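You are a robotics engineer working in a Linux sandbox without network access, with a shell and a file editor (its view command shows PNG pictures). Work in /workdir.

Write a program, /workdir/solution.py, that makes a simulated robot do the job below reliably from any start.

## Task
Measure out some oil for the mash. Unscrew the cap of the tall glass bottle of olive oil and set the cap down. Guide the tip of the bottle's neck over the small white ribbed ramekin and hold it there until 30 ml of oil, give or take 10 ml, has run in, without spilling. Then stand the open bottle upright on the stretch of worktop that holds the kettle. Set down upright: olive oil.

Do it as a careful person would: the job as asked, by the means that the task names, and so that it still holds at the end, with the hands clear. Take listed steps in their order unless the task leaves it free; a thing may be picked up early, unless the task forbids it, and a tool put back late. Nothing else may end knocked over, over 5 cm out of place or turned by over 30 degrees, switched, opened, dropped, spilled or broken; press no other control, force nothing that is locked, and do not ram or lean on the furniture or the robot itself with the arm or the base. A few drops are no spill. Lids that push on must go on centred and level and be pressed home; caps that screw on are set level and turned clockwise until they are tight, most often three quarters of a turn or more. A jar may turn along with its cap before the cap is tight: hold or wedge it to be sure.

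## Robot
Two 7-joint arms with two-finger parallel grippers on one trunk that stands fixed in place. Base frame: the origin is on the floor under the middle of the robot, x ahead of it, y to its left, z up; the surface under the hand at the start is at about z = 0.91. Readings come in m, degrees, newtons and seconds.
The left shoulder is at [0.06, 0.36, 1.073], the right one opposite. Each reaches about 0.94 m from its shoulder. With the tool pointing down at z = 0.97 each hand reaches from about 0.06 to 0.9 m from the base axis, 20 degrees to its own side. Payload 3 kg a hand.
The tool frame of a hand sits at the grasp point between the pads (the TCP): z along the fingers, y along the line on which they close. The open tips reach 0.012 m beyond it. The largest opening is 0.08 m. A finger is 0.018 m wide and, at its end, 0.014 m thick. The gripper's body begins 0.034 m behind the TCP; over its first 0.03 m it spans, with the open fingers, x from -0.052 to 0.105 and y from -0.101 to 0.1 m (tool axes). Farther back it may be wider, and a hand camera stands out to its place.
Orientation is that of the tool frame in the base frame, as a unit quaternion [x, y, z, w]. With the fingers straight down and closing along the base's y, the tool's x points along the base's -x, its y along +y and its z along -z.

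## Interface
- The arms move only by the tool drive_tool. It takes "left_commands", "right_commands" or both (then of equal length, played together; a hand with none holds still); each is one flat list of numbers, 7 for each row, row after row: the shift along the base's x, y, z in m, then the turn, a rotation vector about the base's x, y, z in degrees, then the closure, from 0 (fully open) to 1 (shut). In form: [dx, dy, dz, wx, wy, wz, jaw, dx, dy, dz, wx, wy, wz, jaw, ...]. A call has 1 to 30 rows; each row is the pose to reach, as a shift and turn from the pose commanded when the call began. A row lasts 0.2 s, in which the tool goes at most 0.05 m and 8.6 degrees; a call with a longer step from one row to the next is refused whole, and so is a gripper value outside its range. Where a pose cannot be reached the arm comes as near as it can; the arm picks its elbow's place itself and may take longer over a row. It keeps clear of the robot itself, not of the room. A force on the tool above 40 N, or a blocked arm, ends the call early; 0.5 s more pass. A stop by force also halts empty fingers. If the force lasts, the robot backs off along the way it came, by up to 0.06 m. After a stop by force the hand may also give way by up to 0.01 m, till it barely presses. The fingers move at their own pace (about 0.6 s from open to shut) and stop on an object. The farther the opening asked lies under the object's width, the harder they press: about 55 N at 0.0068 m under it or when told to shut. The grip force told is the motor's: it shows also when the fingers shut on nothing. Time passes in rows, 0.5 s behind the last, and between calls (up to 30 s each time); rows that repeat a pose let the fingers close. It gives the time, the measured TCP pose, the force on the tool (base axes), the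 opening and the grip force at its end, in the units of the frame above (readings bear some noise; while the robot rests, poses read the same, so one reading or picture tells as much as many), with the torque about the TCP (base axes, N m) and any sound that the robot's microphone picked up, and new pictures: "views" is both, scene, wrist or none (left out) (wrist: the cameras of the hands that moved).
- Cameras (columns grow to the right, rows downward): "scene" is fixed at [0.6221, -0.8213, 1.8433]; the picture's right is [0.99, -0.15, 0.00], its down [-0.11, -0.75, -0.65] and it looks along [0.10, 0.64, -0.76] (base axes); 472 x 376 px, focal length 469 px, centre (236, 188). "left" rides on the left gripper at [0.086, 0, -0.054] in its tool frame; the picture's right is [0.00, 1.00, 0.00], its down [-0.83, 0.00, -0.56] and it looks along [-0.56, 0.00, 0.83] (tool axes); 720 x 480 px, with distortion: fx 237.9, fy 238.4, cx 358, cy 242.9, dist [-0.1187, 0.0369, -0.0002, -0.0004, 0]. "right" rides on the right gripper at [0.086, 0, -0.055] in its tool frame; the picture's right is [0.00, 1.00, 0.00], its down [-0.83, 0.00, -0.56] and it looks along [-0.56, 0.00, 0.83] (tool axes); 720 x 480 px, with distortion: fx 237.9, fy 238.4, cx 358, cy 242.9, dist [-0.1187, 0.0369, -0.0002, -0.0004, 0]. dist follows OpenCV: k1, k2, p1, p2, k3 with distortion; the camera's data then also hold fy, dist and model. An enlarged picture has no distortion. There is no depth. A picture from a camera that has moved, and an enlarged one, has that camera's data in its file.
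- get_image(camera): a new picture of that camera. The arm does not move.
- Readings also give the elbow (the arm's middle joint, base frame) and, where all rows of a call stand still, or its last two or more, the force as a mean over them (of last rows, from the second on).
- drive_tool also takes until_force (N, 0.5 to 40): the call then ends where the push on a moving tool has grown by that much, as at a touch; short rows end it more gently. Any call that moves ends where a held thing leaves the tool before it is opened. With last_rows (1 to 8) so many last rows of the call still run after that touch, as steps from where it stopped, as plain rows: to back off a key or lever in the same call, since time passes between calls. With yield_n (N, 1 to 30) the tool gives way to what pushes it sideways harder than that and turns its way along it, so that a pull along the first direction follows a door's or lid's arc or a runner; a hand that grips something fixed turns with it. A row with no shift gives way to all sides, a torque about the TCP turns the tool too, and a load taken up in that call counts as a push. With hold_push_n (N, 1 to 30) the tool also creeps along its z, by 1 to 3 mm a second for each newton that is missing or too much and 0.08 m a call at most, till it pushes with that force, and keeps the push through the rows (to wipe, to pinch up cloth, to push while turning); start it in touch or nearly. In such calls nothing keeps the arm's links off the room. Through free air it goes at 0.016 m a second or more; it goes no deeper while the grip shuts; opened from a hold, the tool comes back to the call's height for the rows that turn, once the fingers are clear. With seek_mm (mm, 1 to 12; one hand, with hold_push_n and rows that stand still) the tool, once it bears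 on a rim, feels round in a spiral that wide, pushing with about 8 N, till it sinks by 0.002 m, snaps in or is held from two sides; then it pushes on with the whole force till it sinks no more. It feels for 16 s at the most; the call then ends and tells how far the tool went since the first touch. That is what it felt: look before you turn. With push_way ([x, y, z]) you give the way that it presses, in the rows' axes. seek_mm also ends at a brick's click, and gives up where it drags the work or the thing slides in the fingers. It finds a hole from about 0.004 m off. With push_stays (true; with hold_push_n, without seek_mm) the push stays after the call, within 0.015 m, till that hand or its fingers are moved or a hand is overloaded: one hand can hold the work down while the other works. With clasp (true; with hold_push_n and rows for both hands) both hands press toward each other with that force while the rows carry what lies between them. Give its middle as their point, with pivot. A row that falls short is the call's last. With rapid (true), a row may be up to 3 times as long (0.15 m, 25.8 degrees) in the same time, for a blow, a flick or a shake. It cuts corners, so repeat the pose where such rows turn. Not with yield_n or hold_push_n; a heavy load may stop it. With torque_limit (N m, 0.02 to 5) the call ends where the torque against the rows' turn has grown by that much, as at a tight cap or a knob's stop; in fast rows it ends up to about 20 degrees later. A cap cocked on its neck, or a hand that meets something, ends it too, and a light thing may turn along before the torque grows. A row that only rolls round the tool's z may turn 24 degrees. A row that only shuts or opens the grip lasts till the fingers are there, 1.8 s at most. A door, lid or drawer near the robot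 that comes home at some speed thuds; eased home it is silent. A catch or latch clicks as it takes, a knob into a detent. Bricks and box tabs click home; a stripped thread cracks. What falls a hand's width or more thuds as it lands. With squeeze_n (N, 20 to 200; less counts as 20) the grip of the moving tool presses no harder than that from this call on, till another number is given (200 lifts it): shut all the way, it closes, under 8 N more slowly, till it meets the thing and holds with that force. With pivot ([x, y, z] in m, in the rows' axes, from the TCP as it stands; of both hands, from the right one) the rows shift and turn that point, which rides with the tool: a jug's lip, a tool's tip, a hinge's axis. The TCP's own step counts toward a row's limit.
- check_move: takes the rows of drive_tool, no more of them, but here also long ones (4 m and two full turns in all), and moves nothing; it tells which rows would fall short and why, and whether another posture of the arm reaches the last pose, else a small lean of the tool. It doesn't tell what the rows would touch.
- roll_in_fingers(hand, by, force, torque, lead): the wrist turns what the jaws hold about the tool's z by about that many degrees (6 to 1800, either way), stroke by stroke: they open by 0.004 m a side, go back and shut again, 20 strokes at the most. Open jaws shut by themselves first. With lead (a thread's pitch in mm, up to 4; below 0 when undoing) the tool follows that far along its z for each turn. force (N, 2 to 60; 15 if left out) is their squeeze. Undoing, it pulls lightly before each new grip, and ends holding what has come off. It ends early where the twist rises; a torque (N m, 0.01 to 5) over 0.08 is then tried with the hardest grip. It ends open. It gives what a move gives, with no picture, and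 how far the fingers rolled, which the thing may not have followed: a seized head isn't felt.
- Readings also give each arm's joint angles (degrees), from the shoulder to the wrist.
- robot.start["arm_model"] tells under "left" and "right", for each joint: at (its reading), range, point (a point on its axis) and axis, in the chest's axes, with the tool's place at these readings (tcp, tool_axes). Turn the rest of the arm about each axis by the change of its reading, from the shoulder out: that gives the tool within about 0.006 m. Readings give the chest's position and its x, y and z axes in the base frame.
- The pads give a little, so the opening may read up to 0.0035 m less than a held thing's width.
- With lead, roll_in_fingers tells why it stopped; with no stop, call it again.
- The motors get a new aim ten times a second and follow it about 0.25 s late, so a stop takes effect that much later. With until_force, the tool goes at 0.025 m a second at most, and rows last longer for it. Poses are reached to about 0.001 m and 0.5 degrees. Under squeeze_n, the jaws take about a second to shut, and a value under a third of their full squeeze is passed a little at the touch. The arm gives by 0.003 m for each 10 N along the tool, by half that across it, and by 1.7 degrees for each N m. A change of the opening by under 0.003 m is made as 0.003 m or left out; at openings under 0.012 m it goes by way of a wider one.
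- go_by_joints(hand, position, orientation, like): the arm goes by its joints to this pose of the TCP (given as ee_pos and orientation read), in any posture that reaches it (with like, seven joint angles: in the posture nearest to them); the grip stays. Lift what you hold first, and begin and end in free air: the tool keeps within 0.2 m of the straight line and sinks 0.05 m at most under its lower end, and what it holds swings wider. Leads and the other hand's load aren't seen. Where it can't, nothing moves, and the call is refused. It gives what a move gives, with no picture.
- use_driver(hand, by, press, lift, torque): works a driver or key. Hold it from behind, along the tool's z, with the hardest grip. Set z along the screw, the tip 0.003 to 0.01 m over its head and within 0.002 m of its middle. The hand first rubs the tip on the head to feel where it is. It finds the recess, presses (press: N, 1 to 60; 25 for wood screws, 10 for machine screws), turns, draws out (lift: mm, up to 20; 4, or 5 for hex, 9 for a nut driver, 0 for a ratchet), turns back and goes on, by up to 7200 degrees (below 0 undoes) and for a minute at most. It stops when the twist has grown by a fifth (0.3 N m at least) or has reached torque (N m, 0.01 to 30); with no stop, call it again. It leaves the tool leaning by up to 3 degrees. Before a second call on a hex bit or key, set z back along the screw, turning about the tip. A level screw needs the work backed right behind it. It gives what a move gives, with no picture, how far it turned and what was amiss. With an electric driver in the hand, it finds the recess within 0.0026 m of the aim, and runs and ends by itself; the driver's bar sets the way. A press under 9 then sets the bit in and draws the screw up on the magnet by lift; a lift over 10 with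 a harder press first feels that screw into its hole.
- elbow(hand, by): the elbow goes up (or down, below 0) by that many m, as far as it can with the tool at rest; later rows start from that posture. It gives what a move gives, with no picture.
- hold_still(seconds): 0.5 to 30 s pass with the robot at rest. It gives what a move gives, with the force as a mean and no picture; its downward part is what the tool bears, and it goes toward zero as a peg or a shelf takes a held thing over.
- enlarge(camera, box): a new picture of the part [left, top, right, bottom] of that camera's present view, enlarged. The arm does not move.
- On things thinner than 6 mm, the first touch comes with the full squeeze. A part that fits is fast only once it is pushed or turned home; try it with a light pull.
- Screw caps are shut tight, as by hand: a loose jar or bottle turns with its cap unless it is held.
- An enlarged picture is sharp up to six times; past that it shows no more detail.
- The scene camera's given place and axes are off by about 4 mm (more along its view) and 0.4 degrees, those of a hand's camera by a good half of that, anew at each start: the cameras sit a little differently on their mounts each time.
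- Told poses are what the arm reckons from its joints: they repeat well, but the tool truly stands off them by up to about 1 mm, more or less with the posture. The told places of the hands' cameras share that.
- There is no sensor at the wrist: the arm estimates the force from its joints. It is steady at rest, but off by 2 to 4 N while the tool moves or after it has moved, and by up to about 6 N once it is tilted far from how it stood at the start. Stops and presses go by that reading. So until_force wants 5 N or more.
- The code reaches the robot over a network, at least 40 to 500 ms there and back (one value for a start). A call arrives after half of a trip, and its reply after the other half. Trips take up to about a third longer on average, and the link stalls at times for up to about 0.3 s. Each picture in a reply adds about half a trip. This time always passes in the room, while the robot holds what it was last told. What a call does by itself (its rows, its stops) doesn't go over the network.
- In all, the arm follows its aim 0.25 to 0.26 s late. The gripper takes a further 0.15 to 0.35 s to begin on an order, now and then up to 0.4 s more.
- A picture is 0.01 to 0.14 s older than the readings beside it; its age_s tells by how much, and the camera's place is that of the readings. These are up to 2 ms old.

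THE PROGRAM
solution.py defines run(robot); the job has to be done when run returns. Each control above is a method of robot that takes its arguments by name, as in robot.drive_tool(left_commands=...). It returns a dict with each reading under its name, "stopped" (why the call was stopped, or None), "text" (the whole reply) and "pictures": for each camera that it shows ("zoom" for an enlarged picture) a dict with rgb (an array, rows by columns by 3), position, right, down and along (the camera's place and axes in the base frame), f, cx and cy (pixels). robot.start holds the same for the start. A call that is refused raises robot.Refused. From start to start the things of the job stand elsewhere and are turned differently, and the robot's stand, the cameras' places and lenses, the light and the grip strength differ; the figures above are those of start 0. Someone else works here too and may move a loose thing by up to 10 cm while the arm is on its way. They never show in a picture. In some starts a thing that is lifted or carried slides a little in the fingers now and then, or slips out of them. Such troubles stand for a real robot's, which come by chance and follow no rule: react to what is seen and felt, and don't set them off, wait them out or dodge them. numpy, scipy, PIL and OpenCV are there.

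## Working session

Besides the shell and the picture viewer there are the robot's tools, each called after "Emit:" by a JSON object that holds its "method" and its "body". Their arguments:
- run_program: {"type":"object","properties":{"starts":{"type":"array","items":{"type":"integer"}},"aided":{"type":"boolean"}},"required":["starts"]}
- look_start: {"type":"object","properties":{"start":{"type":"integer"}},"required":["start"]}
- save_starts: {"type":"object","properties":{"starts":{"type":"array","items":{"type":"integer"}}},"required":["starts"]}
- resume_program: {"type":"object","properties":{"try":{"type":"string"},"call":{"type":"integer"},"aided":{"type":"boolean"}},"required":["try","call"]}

Start 0 reads:
time: 0.0
left_ee_pos: [0.4066, 0.055, 1.3952]
left_orientation: [0.0, 1.0, 0.0, 0.0]
left_ft_force: [0.0, 0.0, 0.0]
left_moment: [0.0, 0.0, 0.0]
left_finger_gap: 0.08
left_finger_force: 0.2
left_joint angles: [30.4, -8.0, 9.5, 78.6, 1.3, 109.3, 40.2]
left_elbow: [0.0851, 0.3298, 1.3971]
right_ee_pos: [0.5522, -0.2988, 1.3617]
right_orientation: [0.0, 1.0, 0.0, 0.0]
right_ft_force: [0.0, 0.0, 0.0]
right_moment: [0.0, 0.0, 0.0]
right_finger_gap: 0.08
right_finger_force: 0.1
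right_joint angles: [5.5, -4.8, 1.5, 80.7, 0.1, 104.1, 7.0]
right_elbow: [0.115, -0.3529, 1.3948]
chest position: [-0.0001, -0.0001, 1.0731]
chest axes: [[1.0, -0.0004, 0.0], [0.0004, 1.0, 0.0], [0.0, 0.0, 1.0]]
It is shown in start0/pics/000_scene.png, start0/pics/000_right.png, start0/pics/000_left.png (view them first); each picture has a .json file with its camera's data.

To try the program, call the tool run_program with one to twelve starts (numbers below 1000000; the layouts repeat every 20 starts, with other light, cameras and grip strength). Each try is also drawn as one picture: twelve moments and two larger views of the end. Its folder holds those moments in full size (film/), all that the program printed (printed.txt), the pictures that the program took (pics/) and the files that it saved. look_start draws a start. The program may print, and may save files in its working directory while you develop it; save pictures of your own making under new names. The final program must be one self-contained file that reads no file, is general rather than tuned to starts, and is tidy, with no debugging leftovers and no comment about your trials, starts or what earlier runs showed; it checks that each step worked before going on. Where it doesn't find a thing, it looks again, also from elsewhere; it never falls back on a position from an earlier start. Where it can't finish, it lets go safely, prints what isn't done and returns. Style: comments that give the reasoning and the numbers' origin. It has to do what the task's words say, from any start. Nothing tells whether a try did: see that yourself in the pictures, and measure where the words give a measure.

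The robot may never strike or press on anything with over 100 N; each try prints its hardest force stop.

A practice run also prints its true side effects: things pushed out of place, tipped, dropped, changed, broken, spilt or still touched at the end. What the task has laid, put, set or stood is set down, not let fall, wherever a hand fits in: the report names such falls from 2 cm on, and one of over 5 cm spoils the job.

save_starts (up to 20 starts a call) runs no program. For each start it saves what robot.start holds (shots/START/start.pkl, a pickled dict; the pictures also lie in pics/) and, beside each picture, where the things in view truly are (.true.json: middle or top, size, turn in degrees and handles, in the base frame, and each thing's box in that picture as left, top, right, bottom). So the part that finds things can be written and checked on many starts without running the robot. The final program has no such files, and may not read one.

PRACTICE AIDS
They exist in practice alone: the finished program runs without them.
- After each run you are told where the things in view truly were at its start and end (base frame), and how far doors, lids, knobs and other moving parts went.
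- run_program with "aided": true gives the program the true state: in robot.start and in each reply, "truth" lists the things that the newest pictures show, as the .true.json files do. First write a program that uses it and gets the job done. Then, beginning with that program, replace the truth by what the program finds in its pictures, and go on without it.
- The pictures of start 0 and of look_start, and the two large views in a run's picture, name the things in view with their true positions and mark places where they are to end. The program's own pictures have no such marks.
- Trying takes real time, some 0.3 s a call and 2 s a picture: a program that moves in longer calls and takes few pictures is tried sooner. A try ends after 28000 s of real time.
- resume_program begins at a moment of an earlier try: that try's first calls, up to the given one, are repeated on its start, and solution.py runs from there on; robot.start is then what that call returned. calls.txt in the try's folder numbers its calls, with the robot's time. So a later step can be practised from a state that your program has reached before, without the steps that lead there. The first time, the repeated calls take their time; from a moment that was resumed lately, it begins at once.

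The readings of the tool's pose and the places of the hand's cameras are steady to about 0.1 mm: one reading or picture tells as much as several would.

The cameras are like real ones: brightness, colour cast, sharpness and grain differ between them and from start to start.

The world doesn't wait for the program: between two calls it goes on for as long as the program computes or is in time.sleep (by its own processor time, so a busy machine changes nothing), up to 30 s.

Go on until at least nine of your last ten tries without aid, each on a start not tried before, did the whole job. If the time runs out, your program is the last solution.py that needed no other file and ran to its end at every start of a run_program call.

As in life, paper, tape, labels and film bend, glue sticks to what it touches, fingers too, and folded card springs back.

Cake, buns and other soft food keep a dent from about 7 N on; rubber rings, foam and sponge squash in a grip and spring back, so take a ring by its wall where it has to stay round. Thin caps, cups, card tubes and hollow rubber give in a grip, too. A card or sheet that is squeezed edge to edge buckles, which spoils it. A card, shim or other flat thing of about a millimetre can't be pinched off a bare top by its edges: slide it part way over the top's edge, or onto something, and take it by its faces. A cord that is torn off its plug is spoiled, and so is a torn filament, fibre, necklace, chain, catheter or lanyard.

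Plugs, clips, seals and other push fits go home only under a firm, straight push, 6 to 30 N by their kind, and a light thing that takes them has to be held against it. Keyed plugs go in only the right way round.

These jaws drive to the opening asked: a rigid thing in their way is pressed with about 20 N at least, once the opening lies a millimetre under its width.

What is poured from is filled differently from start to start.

```bash
cd /workdir; ls -laR . | head -50; for f in start0/pics/*.json; do echo $f; cat $f; echo; done; nproc; free -g; python3 -V; pip list 2>/dev/null
```

```text
.:
total 16
drwxr-xr-x  4 agent agent 4096 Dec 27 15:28 .
drwxr-xr-x 22 root  root  4096 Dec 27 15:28 ..
drwxr-xr-x  2 agent agent 4096 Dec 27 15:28 pics
drwxr-xr-x  3 agent agent 4096 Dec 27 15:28 start0

./pics:
total 8
drwxr-xr-x 2 agent agent 4096 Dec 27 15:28 .
drwxr-xr-x 4 agent agent 4096 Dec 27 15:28 ..

./start0:
total 12
drwxr-xr-x 3 agent agent 4096 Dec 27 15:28 .
drwxr-xr-x 4 agent agent 4096 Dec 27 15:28 ..
drwxr-xr-x 2 agent agent 4096 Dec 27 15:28 pics

./start0/pics:
total 1184
drwxr-xr-x 2 agent agent   4096 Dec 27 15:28 .
drwxr-xr-x 3 agent agent   4096 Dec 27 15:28 ..
-rw-r--r-- 1 agent agent    272 Jan  1  1970 000_left.json
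-rw-r--r-- 1 agent agent 450828 Jan  1  1970 000_left.png
-rw-r--r-- 1 agent agent    276 Jan  1  1970 000_right.json
-rw-r--r-- 1 agent agent 457968 Jan  1  1970 000_right.png
-rw-r--r-- 1 agent agent    199 Jan  1  1970 000_scene.json
-rw-r--r-- 1 agent agent 277959 Jan  1  1970 000_scene.png
start0/pics/000_left.json
{"position": [0.3216, 0.0546, 1.4502], "right": [-0.0006, 1.0, 0.0], "down": [0.8266, 0.0005, 0.5628], "along": [0.5628, 0.0003, -0.8266], "f": 237.9, "cx": 358.0, "cy": 242.9, "fy": 238.4, "dist": [-0.1187, 0.0369, -0.0002, -0.0004, 0], "model": "radial", "age_s": 0.052}
start0/pics/000_right.json
{"position": [0.4672, -0.2995, 1.4153], "right": [-0.0011, 1.0, -0.0011], "down": [0.8271, 0.0016, 0.562], "along": [0.562, -0.0003, -0.8271], "f": 237.9, "cx": 358.0, "cy": 242.9, "fy": 238.4, "dist": [-0.1187, 0.0369, -0.0002, -0.0004, 0], "model": "radial", "age_s": 0.029}
start0/pics/000_scene.json
{"position": [0.6221, -0.8213, 1.8433], "right": [0.9891, -0.1469, 0.0], "down": [-0.1117, -0.7523, -0.6493], "along": [0.0954, 0.6423, -0.7605], "f": 469.4, "cx": 236.0, "cy": 188.0, "age_s": 0.064}
2
               total        used        free      shared  buff/cache   available
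Mem:               3           0           3           0           0           3
Swap:              0           0           0
Python 3.13.15
```

View /workdir/start0/pics/000_scene.png

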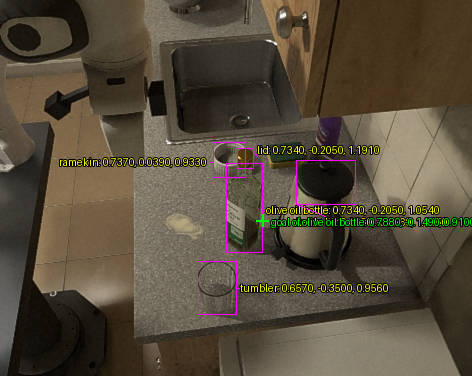

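View /workdir/start0/pics/000_right.png

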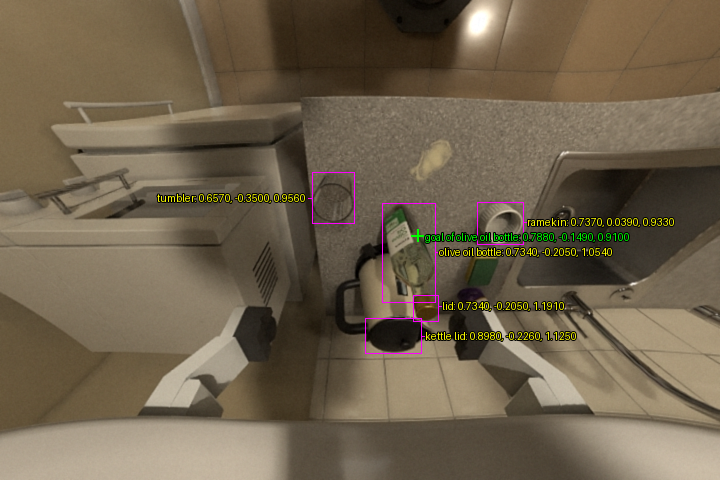

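View /workdir/start0/pics/000_left.png

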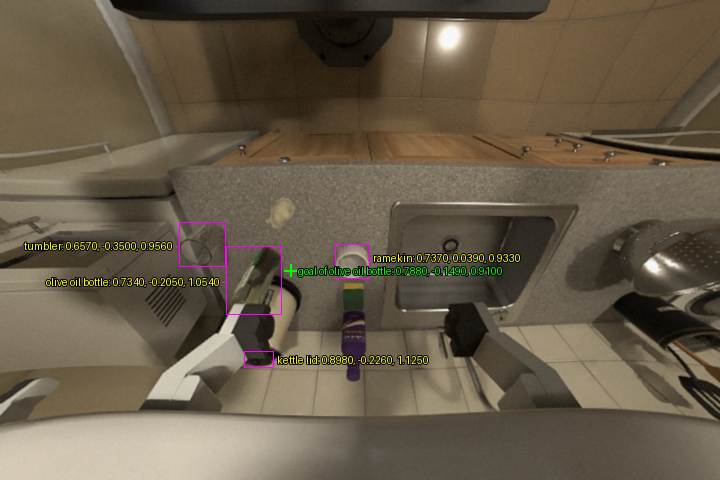

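Emit:
{"method": "save_starts", "body": {"starts": [0,1,2,3,4,5,6,7,8,9,10,11,12,13,14,15,16,17,18,19]}}

```text
shots/0: start.pkl, pics/000_scene.true.json, pics/000_right.true.json, pics/000_left.true.json
shots/1: start.pkl, pics/000_scene.true.json, pics/000_right.true.json, pics/000_left.true.json
shots/2: start.pkl, pics/000_scene.true.json, pics/000_right.true.json, pics/000_left.true.json
shots/3: start.pkl, pics/000_scene.true.json, pics/000_right.true.json, pics/000_left.true.json
shots/4: start.pkl, pics/000_scene.true.json, pics/000_right.true.json, pics/000_left.true.json
shots/5: start.pkl, pics/000_scene.true.json, pics/000_right.true.json, pics/000_left.true.json
shots/6: start.pkl, pics/000_scene.true.json, pics/000_right.true.json, pics/000_left.true.json
shots/7: start.pkl, pics/000_scene.true.json, pics/000_right.true.json, pics/000_left.true.json
shots/8: start.pkl, pics/000_scene.true.json, pics/000_right.true.json, pics/000_left.true.json
shots/9: start.pkl, pics/000_scene.true.json, pics/000_right.true.json, pics/000_left.true.json
shots/10: start.pkl, pics/000_scene.true.json, pics/000_right.true.json, pics/000_left.true.json
shots/11: start.pkl, pics/000_scene.true.json, pics/000_right.true.json, pics/000_left.true.json
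shots/12: start.pkl, pics/000_scene.true.json, pics/000_right.true.json, pics/000_left.true.json
shots/13: start.pkl, pics/000_scene.true.json, pics/000_right.true.json, pics/000_left.true.json
shots/14: start.pkl, pics/000_scene.true.json, pics/000_right.true.json, pics/000_left.true.json
shots/15: start.pkl, pics/000_scene.true.json, pics/000_right.true.json, pics/000_left.true.json
shots/16: start.pkl, pics/000_scene.true.json, pics/000_right.true.json, pics/000_left.true.json
shots/17: start.pkl, pics/000_scene.true.json, pics/000_right.true.json, pics/000_left.true.json
shots/18: start.pkl, pics/000_scene.true.json, pics/000_right.true.json, pics/000_left.true.json
shots/19: start.pkl, pics/000_scene.true.json, pics/000_right.true.json, pics/000_left.true.json
```

```bash
cd /workdir; ls shots/0 shots/0/pics; cat shots/0/pics/000_scene.true.json; echo; cat shots/0/pics/000_left.true.json; echo; python3 -c "
import pickle,pprint
s=pickle.load(open('shots/0/start.pkl','rb'))
for k,v in s.items():
    if k=='pictures':
        for c,p in v.items(): print(c,{a:(b if a!='rgb' else b.shape) for a,b in p.items()})
    else:
        print(k,':',v)
"; python3 -c "
import numpy,scipy,cv2,PIL;print(numpy.__version__,scipy.__version__,cv2.__version__,PIL.__version__)
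try:
  import matplotlib;print('mpl')
except Exception as e: print(e)"
```

```text
shots/0:
pics
start.pkl

shots/0/pics:
000_left.json
000_left.png
000_left.true.json
000_right.json
000_right.png
000_right.true.json
000_scene.json
000_scene.png
000_scene.true.json
{"time_s": 0.0, "things": [{"name": "olive oil bottle", "centre": [0.734, -0.205, 1.054], "size": [0.062, 0.062, 0.288], "yaw": -48.0, "tilt": 0, "foot_top_z": [0.91, 1.198], "box": [226, 163, 262, 252]}, {"name": "ramekin", "centre": [0.737, 0.039, 0.933], "size": [0.09, 0.088, 0.046], "yaw": 50.0, "tilt": 0, "foot_top_z": [0.91, 0.956], "box": [213, 142, 245, 177]}, {"name": "right kitchen unit worktop", "top": [0.788, -0.149, 0.91], "size": [0.515, 0.596], "yaw": -90.0}, {"name": "lid", "centre": [0.734, -0.205, 1.191], "size": [0.033, 0.033, 0.02], "yaw": -48.0, "tilt": 0, "foot_top_z": [1.181, 1.201], "box": [237, 148, 253, 168]}, {"name": "kettle lid", "centre": [0.898, -0.226, 1.125], "handles": [[0.898, -0.21, 1.148]], "moves": "turns", "axis": [1.0, 0.0, 0.0], "pivot": [0.898, -0.284, 1.125], "now": -0.0, "shut_open": [0.0, 82.0], "box": [296, 160, 355, 204]}, {"name": "tumbler", "centre": [0.657, -0.35, 0.956], "size": [0.08, 0.078, 0.092], "yaw": 180.0, "tilt": 0, "foot_top_z": [0.91, 1.002], "box": [197, 261, 236, 314]}]}
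{"time_s": 0.0, "things": [{"name": "olive oil bottle", "centre": [0.734, -0.205, 1.054], "size": [0.062, 0.062, 0.288], "yaw": -48.0, "tilt": 0, "foot_top_z": [0.91, 1.198], "box": [226, 246, 281, 314]}, {"name": "ramekin", "centre": [0.737, 0.039, 0.933], "size": [0.09, 0.088, 0.046], "yaw": 50.0, "tilt": 0, "foot_top_z": [0.91, 0.956], "box": [335, 244, 369, 278]}, {"name": "right kitchen unit worktop", "top": [0.788, -0.149, 0.91], "size": [0.515, 0.596], "yaw": -90.0}, {"name": "lid", "centre": [0.734, -0.205, 1.191], "size": [0.033, 0.033, 0.02], "yaw": -48.0, "tilt": 0, "foot_top_z": [1.181, 1.201]}, {"name": "kettle lid", "centre": [0.898, -0.226, 1.125], "handles": [[0.898, -0.21, 1.148]], "moves": "turns", "axis": [1.0, 0.0, 0.0], "pivot": [0.898, -0.284, 1.125], "now": -0.0, "shut_open": [0.0, 82.0], "box": [244, 351, 273, 367]}, {"name": "tumbler", "centre": [0.657, -0.35, 0.956], "size": [0.08, 0.078, 0.092], "yaw": 180.0, "tilt": 0, "foot_top_z": [0.91, 1.002], "box": [179, 222, 225, 266]}]}
stopped : None
text : time: 0.0
left_ee_pos: [0.4066, 0.055, 1.3952]
left_orientation: [0.0, 1.0, 0.0, 0.0]
left_ft_force: [0.0, 0.0, 0.0]
left_moment: [0.0, 0.0, 0.0]
left_finger_gap: 0.08
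left_finger_force: 0.2
left_joint angles: [30.4, -8.0, 9.5, 78.6, 1.3, 109.3, 40.2]
left_elbow: [0.0851, 0.3298, 1.3971]
right_ee_pos: [0.5522, -0.2988, 1.3617]
right_orientation: [0.0, 1.0, 0.0, 0.0]
right_ft_force: [0.0, 0.0, 0.0]
right_moment: [0.0, 0.0, 0.0]
right_finger_gap: 0.08
right_finger_force: 0.1
right_joint angles: [5.5, -4.8, 1.5, 80.7, 0.1, 104.1, 7.0]
right_elbow: [0.115, -0.3529, 1.3948]
chest position: [-0.0001, -0.0001, 1.0731]
chest axes: [[1.0, -0.0004, 0.0], [0.0004, 1.0, 0.0], [0.0, 0.0, 1.0]]
time : 0.0
left_ee_pos : [0.4066, 0.055, 1.3952]
left_orientation : [0.0, 1.0, 0.0, 0.0]
left_ft_force : [0.0, 0.0, 0.0]
left_moment : [0.0, 0.0, 0.0]
left_finger_gap : 0.08
left_finger_force : 0.2
left_joint angles : [30.4, -8.0, 9.5, 78.6, 1.3, 109.3, 40.2]
left_elbow : [0.0851, 0.3298, 1.3971]
right_ee_pos : [0.5522, -0.2988, 1.3617]
right_orientation : [0.0, 1.0, 0.0, 0.0]
right_ft_force : [0.0, 0.0, 0.0]
right_moment : [0.0, 0.0, 0.0]
right_finger_gap : 0.08
right_finger_force : 0.1
right_joint angles : [5.5, -4.8, 1.5, 80.7, 0.1, 104.1, 7.0]
right_elbow : [0.115, -0.3529, 1.3948]
chest position : [-0.0001, -0.0001, 1.0731]
chest axes : [[1.0, -0.0004, 0.0], [0.0004, 1.0, 0.0], [0.0, 0.0, 1.0]]
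scene {'position': array([ 0.6221, -0.8213,  1.8433]), 'right': array([ 0.9891, -0.1469,  0.    ]), 'down': array([-0.1117, -0.7523, -0.6493]), 'along': array([ 0.0954,  0.6423, -0.7605]), 'f': 469.4, 'cx': 236.0, 'cy': 188.0, 'age_s': 0.064, 'rgb': (376, 472, 3)}
right {'position': array([ 0.4672, -0.2995,  1.4153]), 'right': array([-0.0011,  1.    , -0.0011]), 'down': array([0.8271, 0.0016, 0.562 ]), 'along': array([ 5.620e-01, -3.000e-04, -8.271e-01]), 'f': 237.9, 'cx': 358.0, 'cy': 242.9, 'fy': 238.4, 'dist': array([-0.1187,  0.0369, -0.0002, -0.0004,  0.    ]), 'model': 'radial', 'age_s': 0.029, 'rgb': (480, 720, 3)}
left {'position': array([0.3216, 0.0546, 1.4502]), 'right': array([-6.e-04,  1.e+00,  0.e+00]), 'down': array([8.266e-01, 5.000e-04, 5.628e-01]), 'along': array([ 5.628e-01,  3.000e-04, -8.266e-01]), 'f': 237.9, 'cx': 358.0, 'cy': 242.9, 'fy': 238.4, 'dist': array([-0.1187,  0.0369, -0.0002, -0.0004,  0.    ]), 'model': 'radial', 'age_s': 0.052, 'rgb': (480, 720, 3)}
arm_model : {'left': {'at': [30.39, -8.0, 9.46, 78.56, 1.33, 109.31, 40.18], 'range': [[-164.0, 164.0], [-99.0, 99.0], [-164.0, 164.0], [6.0, 174.0], [-164.0, 164.0], [-33.0, 179.0], [-209.0, 119.0]], 'point': [[0.06, 0.36, 0.0], [0.06, 0.36, 0.0], [0.0221, 0.3822, 0.3129], [0.0847, 0.3298, 0.3242], [0.3393, 0.1119, 0.5292], [0.3393, 0.1119, 0.5292], [0.4066, 0.0551, 0.4222]], 'axis': [[0.0, 0.0, -1.0], [0.5058, 0.8626, 0.0], [0.12, -0.0704, -0.9903], [0.6394, 0.7685, 0.0229], [-0.7205, 0.6093, -0.3309], [0.6455, 0.7638, 0.001], [-0.0008, -0.0006, 1.0]], 'slides': [False, False, False, False, False, False, False], 'tcp': [0.4067, 0.0552, 0.3222], 'tool_axes': [[-1.0, 0.0004, -0.0008], [0.0004, 1.0, 0.0006], [0.0008, 0.0006, -1.0]]}, 'right': {'at': [5.46, -4.84, 1.52, 80.71, 0.11, 104.13, 6.99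], 'range': [[-164.0, 164.0], [-99.0, 99.0], [-164.0, 164.0], [6.0, 174.0], [-164.0, 164.0], [-33.0, 179.0], [-209.0, 119.0]], 'point': [[0.06, -0.36, 0.0], [0.06, -0.36, 0.0], [0.0335, -0.3625, 0.3149], [0.1151, -0.3525, 0.3218], [0.4647, -0.3094, 0.4955], [0.4647, -0.3094, 0.4955], [0.552, -0.2987, 0.3885]], 'axis': [[0.0, 0.0, 1.0], [-0.0951, 0.9955, 0.0], [-0.0839, -0.008, 0.9964], [-0.1214, 0.9926, -0.0022], [0.9625, 0.1183, 0.244], [-0.1219, 0.9925, -0.0003], [0.0, -0.0003, -1.0]], 'slides': [False, False, False, False, False, False, False], 'tcp': [0.552, -0.2987, 0.2885], 'tool_axes': [[-1.0, -0.0002, 0.0], [-0.0002, 1.0, -0.0003], [0.0, -0.0003, -1.0]]}}
2.3.5 1.16.1 4.12.0 12.3.0
No module named 'matplotlib'
```

```bash
cd /workdir; mkdir -p dev; python3 -c "
import pickle,json,numpy as np
from PIL import Image
for i in range(20):
    s=pickle.load(open(f'shots/{i}/start.pkl','rb'))
    th={}
    for c in ['scene','left','right']:
        for t in json.load(open(f'shots/{i}/pics/000_{c}.true.json'))['things']:
            th.setdefault(t['name'],t)
    print('--',i,'L',s['left_ee_pos'],'R',s['right_ee_pos'],'cam',s['pictures']['scene']['position'],s['pictures']['scene']['along'],s['pictures']['scene']['f'],s['pictures']['scene']['rgb'].shape, s['chest position'])
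    for n,t in th.items():
        print('    ',n,t.get('centre',t.get('top')),t.get('size'),t.get('yaw'))
for c,sz in [('scene',(472,376)),('left',(720,480)),('right',(720,480))]:
  for part in range(2 if c=='scene' else 4):
    n=10 if c=='scene' else 6
    cols=4 if c=='scene' else 3
    ids=list(range(part*n,min(20,part*n+n)))
    W=Image.new('RGB',(sz[0]*cols,sz[1]*((len(ids)+cols-1)//cols)))
    for k,i in enumerate(ids):
        s=pickle.load(open(f'shots/{i}/start.pkl','rb'))
        W.paste(Image.fromarray(s['pictures'][c]['rgb']).resize(sz),((k%cols)*sz[0],(k//cols)*sz[1]))
    W.save(f'dev/m_{c}{part}.png')
"
```

```text
-- 0 L [0.4066, 0.055, 1.3952] R [0.5522, -0.2988, 1.3617] cam [ 0.6221 -0.8213  1.8433] [ 0.0954  0.6423 -0.7605] 469.4 (376, 472, 3) [-0.0001, -0.0001, 1.0731]
     olive oil bottle [0.734, -0.205, 1.054] [0.062, 0.062, 0.288] -48.0
     ramekin [0.737, 0.039, 0.933] [0.09, 0.088, 0.046] 50.0
     right kitchen unit worktop [0.788, -0.149, 0.91] [0.515, 0.596] -90.0
     lid [0.734, -0.205, 1.191] [0.033, 0.033, 0.02] -48.0
     kettle lid [0.898, -0.226, 1.125] None None
     tumbler [0.657, -0.35, 0.956] [0.08, 0.078, 0.092] 180.0
-- 1 L [0.323, 0.0919, 1.4313] R [0.5534, -0.4285, 1.3345] cam [-0.0446 -0.7573  1.4469] [ 0.7233  0.5928 -0.3543] 394.9 (376, 472, 3) [0.0001, 0.0, 1.0731]
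     olive oil bottle [0.605, -0.04, 1.054] [0.062, 0.062, 0.288] -72.0
     ramekin [0.696, -0.24, 0.933] [0.09, 0.088, 0.046] -104.0
     right kitchen unit worktop [0.788, -0.199, 0.91] [0.515, 0.596] -90.0
     lid [0.605, -0.04, 1.191] [0.033, 0.033, 0.02] -72.0
     kettle lid [0.899, -0.275, 1.125] None None
     tumbler [0.744, -0.4, 0.956] [0.08, 0.078, 0.092] 180.0
-- 2 L [0.4056, 0.0639, 1.3707] R [0.4198, -0.3845, 1.387] cam [0.4446 0.6036 1.6687] [ 0.2718 -0.8108 -0.5184] 438.7 (376, 472, 3) [0.0001, 0.0002, 1.0731]
     olive oil bottle [0.738, -0.226, 1.054] [0.062, 0.062, 0.288] 132.0
     ramekin [0.581, -0.098, 0.933] [0.09, 0.088, 0.046] -29.0
     right kitchen unit worktop [0.788, -0.199, 0.91] [0.515, 0.596] -90.0
     lid [0.738, -0.226, 1.191] [0.033, 0.033, 0.02] 132.0
-- 3 L [0.434, 0.2176, 1.3877] R [0.4397, -0.2056, 1.4002] cam [ 0.4938 -0.8998  1.648 ] [ 0.071   0.8246 -0.5613] 367.6 (376, 472, 3) [-0.0001, 0.0, 1.073]
     olive oil bottle [0.579, 0.043, 1.054] [0.062, 0.062, 0.288] 38.0
     ramekin [0.754, -0.005, 0.933] [0.09, 0.088, 0.046] -149.0
     right kitchen unit worktop [0.788, -0.149, 0.91] [0.515, 0.596] -90.0
     lid [0.579, 0.043, 1.191] [0.033, 0.033, 0.02] 38.0
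-- 4 L [0.335, 0.0265, 1.4211] R [0.5034, -0.3603, 1.343] cam [0.4296 0.5165 1.8853] [ 0.2969 -0.6275 -0.7198] 477.1 (376, 472, 3) [-0.0001, 0.0, 1.073]
     olive oil bottle [0.721, -0.234, 1.054] [0.062, 0.062, 0.288] 134.0
     ramekin [0.602, -0.127, 0.933] [0.09, 0.088, 0.046] 160.0
     right kitchen unit worktop [0.788, -0.099, 0.91] [0.515, 0.596] -90.0
     lid [0.721, -0.234, 1.191] [0.033, 0.033, 0.02] 134.0
     tumbler [0.607, -0.3, 0.956] [0.08, 0.078, 0.092] -180.0
-- 5 L [0.3805, 0.1526, 1.4339] R [0.5124, -0.2816, 1.3891] cam [ 0.2062 -0.6935  1.7208] [ 0.3519  0.6126 -0.7077] 498.2 (376, 472, 3) [-0.0002, -0.0001, 1.073]
     olive oil bottle [0.642, -0.133, 1.054] [0.062, 0.062, 0.288] -73.0
     ramekin [0.765, 0.094, 0.933] [0.09, 0.088, 0.046] -39.0
     right kitchen unit worktop [0.788, -0.099, 0.91] [0.515, 0.596] -90.0
     lid [0.642, -0.133, 1.191] [0.033, 0.033, 0.02] -73.0
-- 6 L [0.3351, 0.0248, 1.4098] R [0.4483, -0.3677, 1.4253] cam [ 0.0356 -0.6116  1.7084] [ 0.5507  0.495  -0.6721] 492.0 (376, 472, 3) [0.0, -0.0002, 1.0731]
     olive oil bottle [0.668, -0.253, 1.054] [0.062, 0.062, 0.288] -98.0
     ramekin [0.566, 0.074, 0.933] [0.09, 0.088, 0.046] -145.0
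     right kitchen unit worktop [0.788, -0.149, 0.91] [0.515, 0.596] -90.0
     lid [0.668, -0.253, 1.191] [0.033, 0.033, 0.02] -98.0
-- 7 L [0.4016, 0.085, 1.4131] R [0.4706, -0.356, 1.3454] cam [0.5115 0.666  1.7228] [ 0.164  -0.8067 -0.5678] 420.6 (376, 472, 3) [-0.0001, -0.0001, 1.0729]
     olive oil bottle [0.664, -0.147, 1.054] [0.062, 0.062, 0.288] 60.0
     ramekin [0.532, -0.103, 0.933] [0.09, 0.088, 0.046] -163.0
     right kitchen unit worktop [0.788, -0.149, 0.91] [0.515, 0.596] -90.0
     lid [0.664, -0.147, 1.191] [0.033, 0.033, 0.02] 60.0
     tumbler [0.563, -0.35, 0.956] [0.08, 0.078, 0.092] 180.0
-- 8 L [0.3318, 0.0517, 1.4312] R [0.5061, -0.3058, 1.3816] cam [0.3635 0.562  1.8242] [ 0.2535 -0.6815 -0.6865] 407.8 (376, 472, 3) [0.0, 0.0, 1.073]
     olive oil bottle [0.503, -0.121, 1.054] [0.062, 0.062, 0.288] 95.0
     ramekin [0.69, 0.055, 0.933] [0.09, 0.088, 0.046] -31.0
     right kitchen unit worktop [0.788, -0.149, 0.91] [0.515, 0.596] -90.0
     lid [0.503, -0.121, 1.191] [0.033, 0.033, 0.02] 95.0
     tumbler [0.578, -0.35, 0.956] [0.08, 0.078, 0.092] 180.0
-- 9 L [0.4893, 0.2029, 1.3778] R [0.4674, -0.1294, 1.3789] cam [ 0.4445 -0.8059  1.804 ] [ 0.128   0.7351 -0.6657] 381.9 (376, 472, 3) [-0.0001, 0.0001, 1.0731]
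     olive oil bottle [0.632, 0.14, 1.054] [0.062, 0.062, 0.288] 78.0
     ramekin [0.527, -0.144, 0.933] [0.09, 0.088, 0.046] -84.0
     right kitchen unit worktop [0.788, -0.099, 0.91] [0.515, 0.596] -90.0
     lid [0.632, 0.14, 1.191] [0.033, 0.033, 0.02] 78.0
-- 10 L [0.4683, 0.1267, 1.3727] R [0.5391, -0.2298, 1.3421] cam [ 0.7865 -0.8451  1.7903] [-0.094   0.7492 -0.6557] 453.1 (376, 472, 3) [0.0001, 0.0, 1.0729]
     olive oil bottle [0.617, -0.077, 1.054] [0.062, 0.062, 0.288] 162.0
     ramekin [0.673, 0.059, 0.933] [0.09, 0.088, 0.046] 178.0
     right kitchen unit worktop [0.788, -0.099, 0.91] [0.515, 0.596] -90.0
     lid [0.617, -0.077, 1.191] [0.033, 0.033, 0.02] 162.0
     tumbler [0.535, -0.3, 0.956] [0.08, 0.078, 0.092] 180.0
     kettle lid [0.899, -0.175, 1.125] None None
-- 11 L [0.3895, 0.131, 1.4307] R [0.4248, -0.234, 1.3854] cam [ 0.871  -0.9142  1.7385] [-0.1792  0.7976 -0.576 ] 416.4 (376, 472, 3) [-0.0001, -0.0, 1.0728]
     olive oil bottle [0.59, -0.092, 1.054] [0.062, 0.062, 0.288] 23.0
     ramekin [0.736, -0.029, 0.933] [0.09, 0.088, 0.046] -67.0
     right kitchen unit worktop [0.788, -0.149, 0.91] [0.515, 0.596] -90.0
     lid [0.59, -0.092, 1.191] [0.033, 0.033, 0.02] 23.0
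-- 12 L [0.3973, 0.1053, 1.4003] R [0.3886, -0.2901, 1.4276] cam [0.1679 0.7761 1.9742] [ 0.4366 -0.6436 -0.6286] 516.5 (376, 472, 3) [0.0001, -0.0001, 1.073]
     olive oil bottle [0.657, -0.22, 1.054] [0.062, 0.062, 0.288] -110.0
     ramekin [0.628, -0.032, 0.933] [0.09, 0.088, 0.046] -70.0
     right kitchen unit worktop [0.788, -0.099, 0.91] [0.515, 0.596] -90.0
     lid [0.657, -0.22, 1.191] [0.033, 0.033, 0.02] -110.0
-- 13 L [0.5463, 0.1868, 1.3362] R [0.4218, -0.2992, 1.4051] cam [0.5864 0.5835 1.7666] [ 0.293  -0.7257 -0.6225] 516.5 (376, 472, 3) [0.0001, -0.0, 1.073]
     olive oil bottle [0.768, -0.089, 1.054] [0.062, 0.062, 0.288] -115.0
     ramekin [0.658, -0.119, 0.933] [0.09, 0.088, 0.046] -104.0
     right kitchen unit worktop [0.788, -0.199, 0.91] [0.515, 0.596] -90.0
     lid [0.768, -0.089, 1.191] [0.033, 0.033, 0.02] -115.0
-- 14 L [0.4003, 0.0936, 1.408] R [0.4872, -0.2963, 1.3859] cam [-0.1363 -0.6663  2.0003] [ 0.5135  0.4484 -0.7316] 516.5 (376, 472, 3) [-0.0, 0.0, 1.073]
     olive oil bottle [0.66, -0.126, 1.054] [0.062, 0.062, 0.288] -74.0
     ramekin [0.674, -0.263, 0.933] [0.09, 0.088, 0.046] 169.0
     right kitchen unit worktop [0.788, -0.199, 0.91] [0.515, 0.596] -90.0
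     lid [0.66, -0.126, 1.191] [0.033, 0.033, 0.02] -74.0
-- 15 L [0.3267, 0.0784, 1.439] R [0.4429, -0.1975, 1.3893] cam [0.6416 1.0036 1.8414] [-0.0872 -0.8382 -0.5384] 516.5 (376, 472, 3) [0.0001, 0.0001, 1.073]
     olive oil bottle [0.632, -0.059, 1.054] [0.062, 0.062, 0.288] 86.0
     ramekin [0.758, 0.042, 0.933] [0.09, 0.088, 0.046] 174.0
     right kitchen unit worktop [0.788, -0.149, 0.91] [0.515, 0.596] -90.0
     lid [0.632, -0.059, 1.191] [0.033, 0.033, 0.02] 86.0
-- 16 L [0.463, 0.1448, 1.3922] R [0.4346, -0.2158, 1.4063] cam [0.6461 0.5827 1.7687] [-0.0728 -0.7825 -0.6184] 516.5 (376, 472, 3) [0.0, -0.0001, 1.073]
     olive oil bottle [0.75, -0.087, 1.054] [0.062, 0.062, 0.288] 179.0
     ramekin [0.61, -0.106, 0.933] [0.09, 0.088, 0.046] -113.0
     right kitchen unit worktop [0.788, -0.199, 0.91] [0.515, 0.596] -90.0
     lid [0.75, -0.087, 1.191] [0.033, 0.033, 0.02] 179.0
-- 17 L [0.3994, 0.095, 1.3936] R [0.4139, -0.252, 1.3908] cam [0.3091 0.4556 1.73  ] [ 0.4451 -0.5974 -0.667 ] 516.5 (376, 472, 3) [0.0001, -0.0, 1.0731]
     olive oil bottle [0.807, -0.098, 1.054] [0.062, 0.062, 0.288] -92.0
     ramekin [0.713, -0.216, 0.933] [0.09, 0.088, 0.046] 96.0
     right kitchen unit worktop [0.788, -0.199, 0.91] [0.515, 0.596] -90.0
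-- 18 L [0.4755, 0.0962, 1.3599] R [0.3791, -0.3028, 1.4264] cam [ 0.6026 -0.8432  1.815 ] [ 0.0089  0.6845 -0.729 ] 474.3 (376, 472, 3) [0.0, 0.0001, 1.0731]
     olive oil bottle [0.722, -0.193, 1.054] [0.062, 0.062, 0.288] 47.0
     ramekin [0.652, 0.066, 0.933] [0.09, 0.088, 0.046] -42.0
     right kitchen unit worktop [0.788, -0.149, 0.91] [0.515, 0.596] -90.0
     lid [0.722, -0.193, 1.191] [0.033, 0.033, 0.02] 47.0
-- 19 L [0.3361, 0.0089, 1.3838] R [0.465, -0.4472, 1.3864] cam [0.5208 0.6158 1.6851] [ 0.1605 -0.8343 -0.5273] 405.5 (376, 472, 3) [0.0001, -0.0001, 1.073]
     olive oil bottle [0.646, -0.335, 1.054] [0.062, 0.062, 0.288] -117.0
     ramekin [0.645, -0.088, 0.933] [0.09, 0.088, 0.046] 154.0
     right kitchen unit worktop [0.788, -0.199, 0.91] [0.515, 0.596] -90.0
     lid [0.646, -0.335, 1.191] [0.033, 0.033, 0.02] -117.0
```

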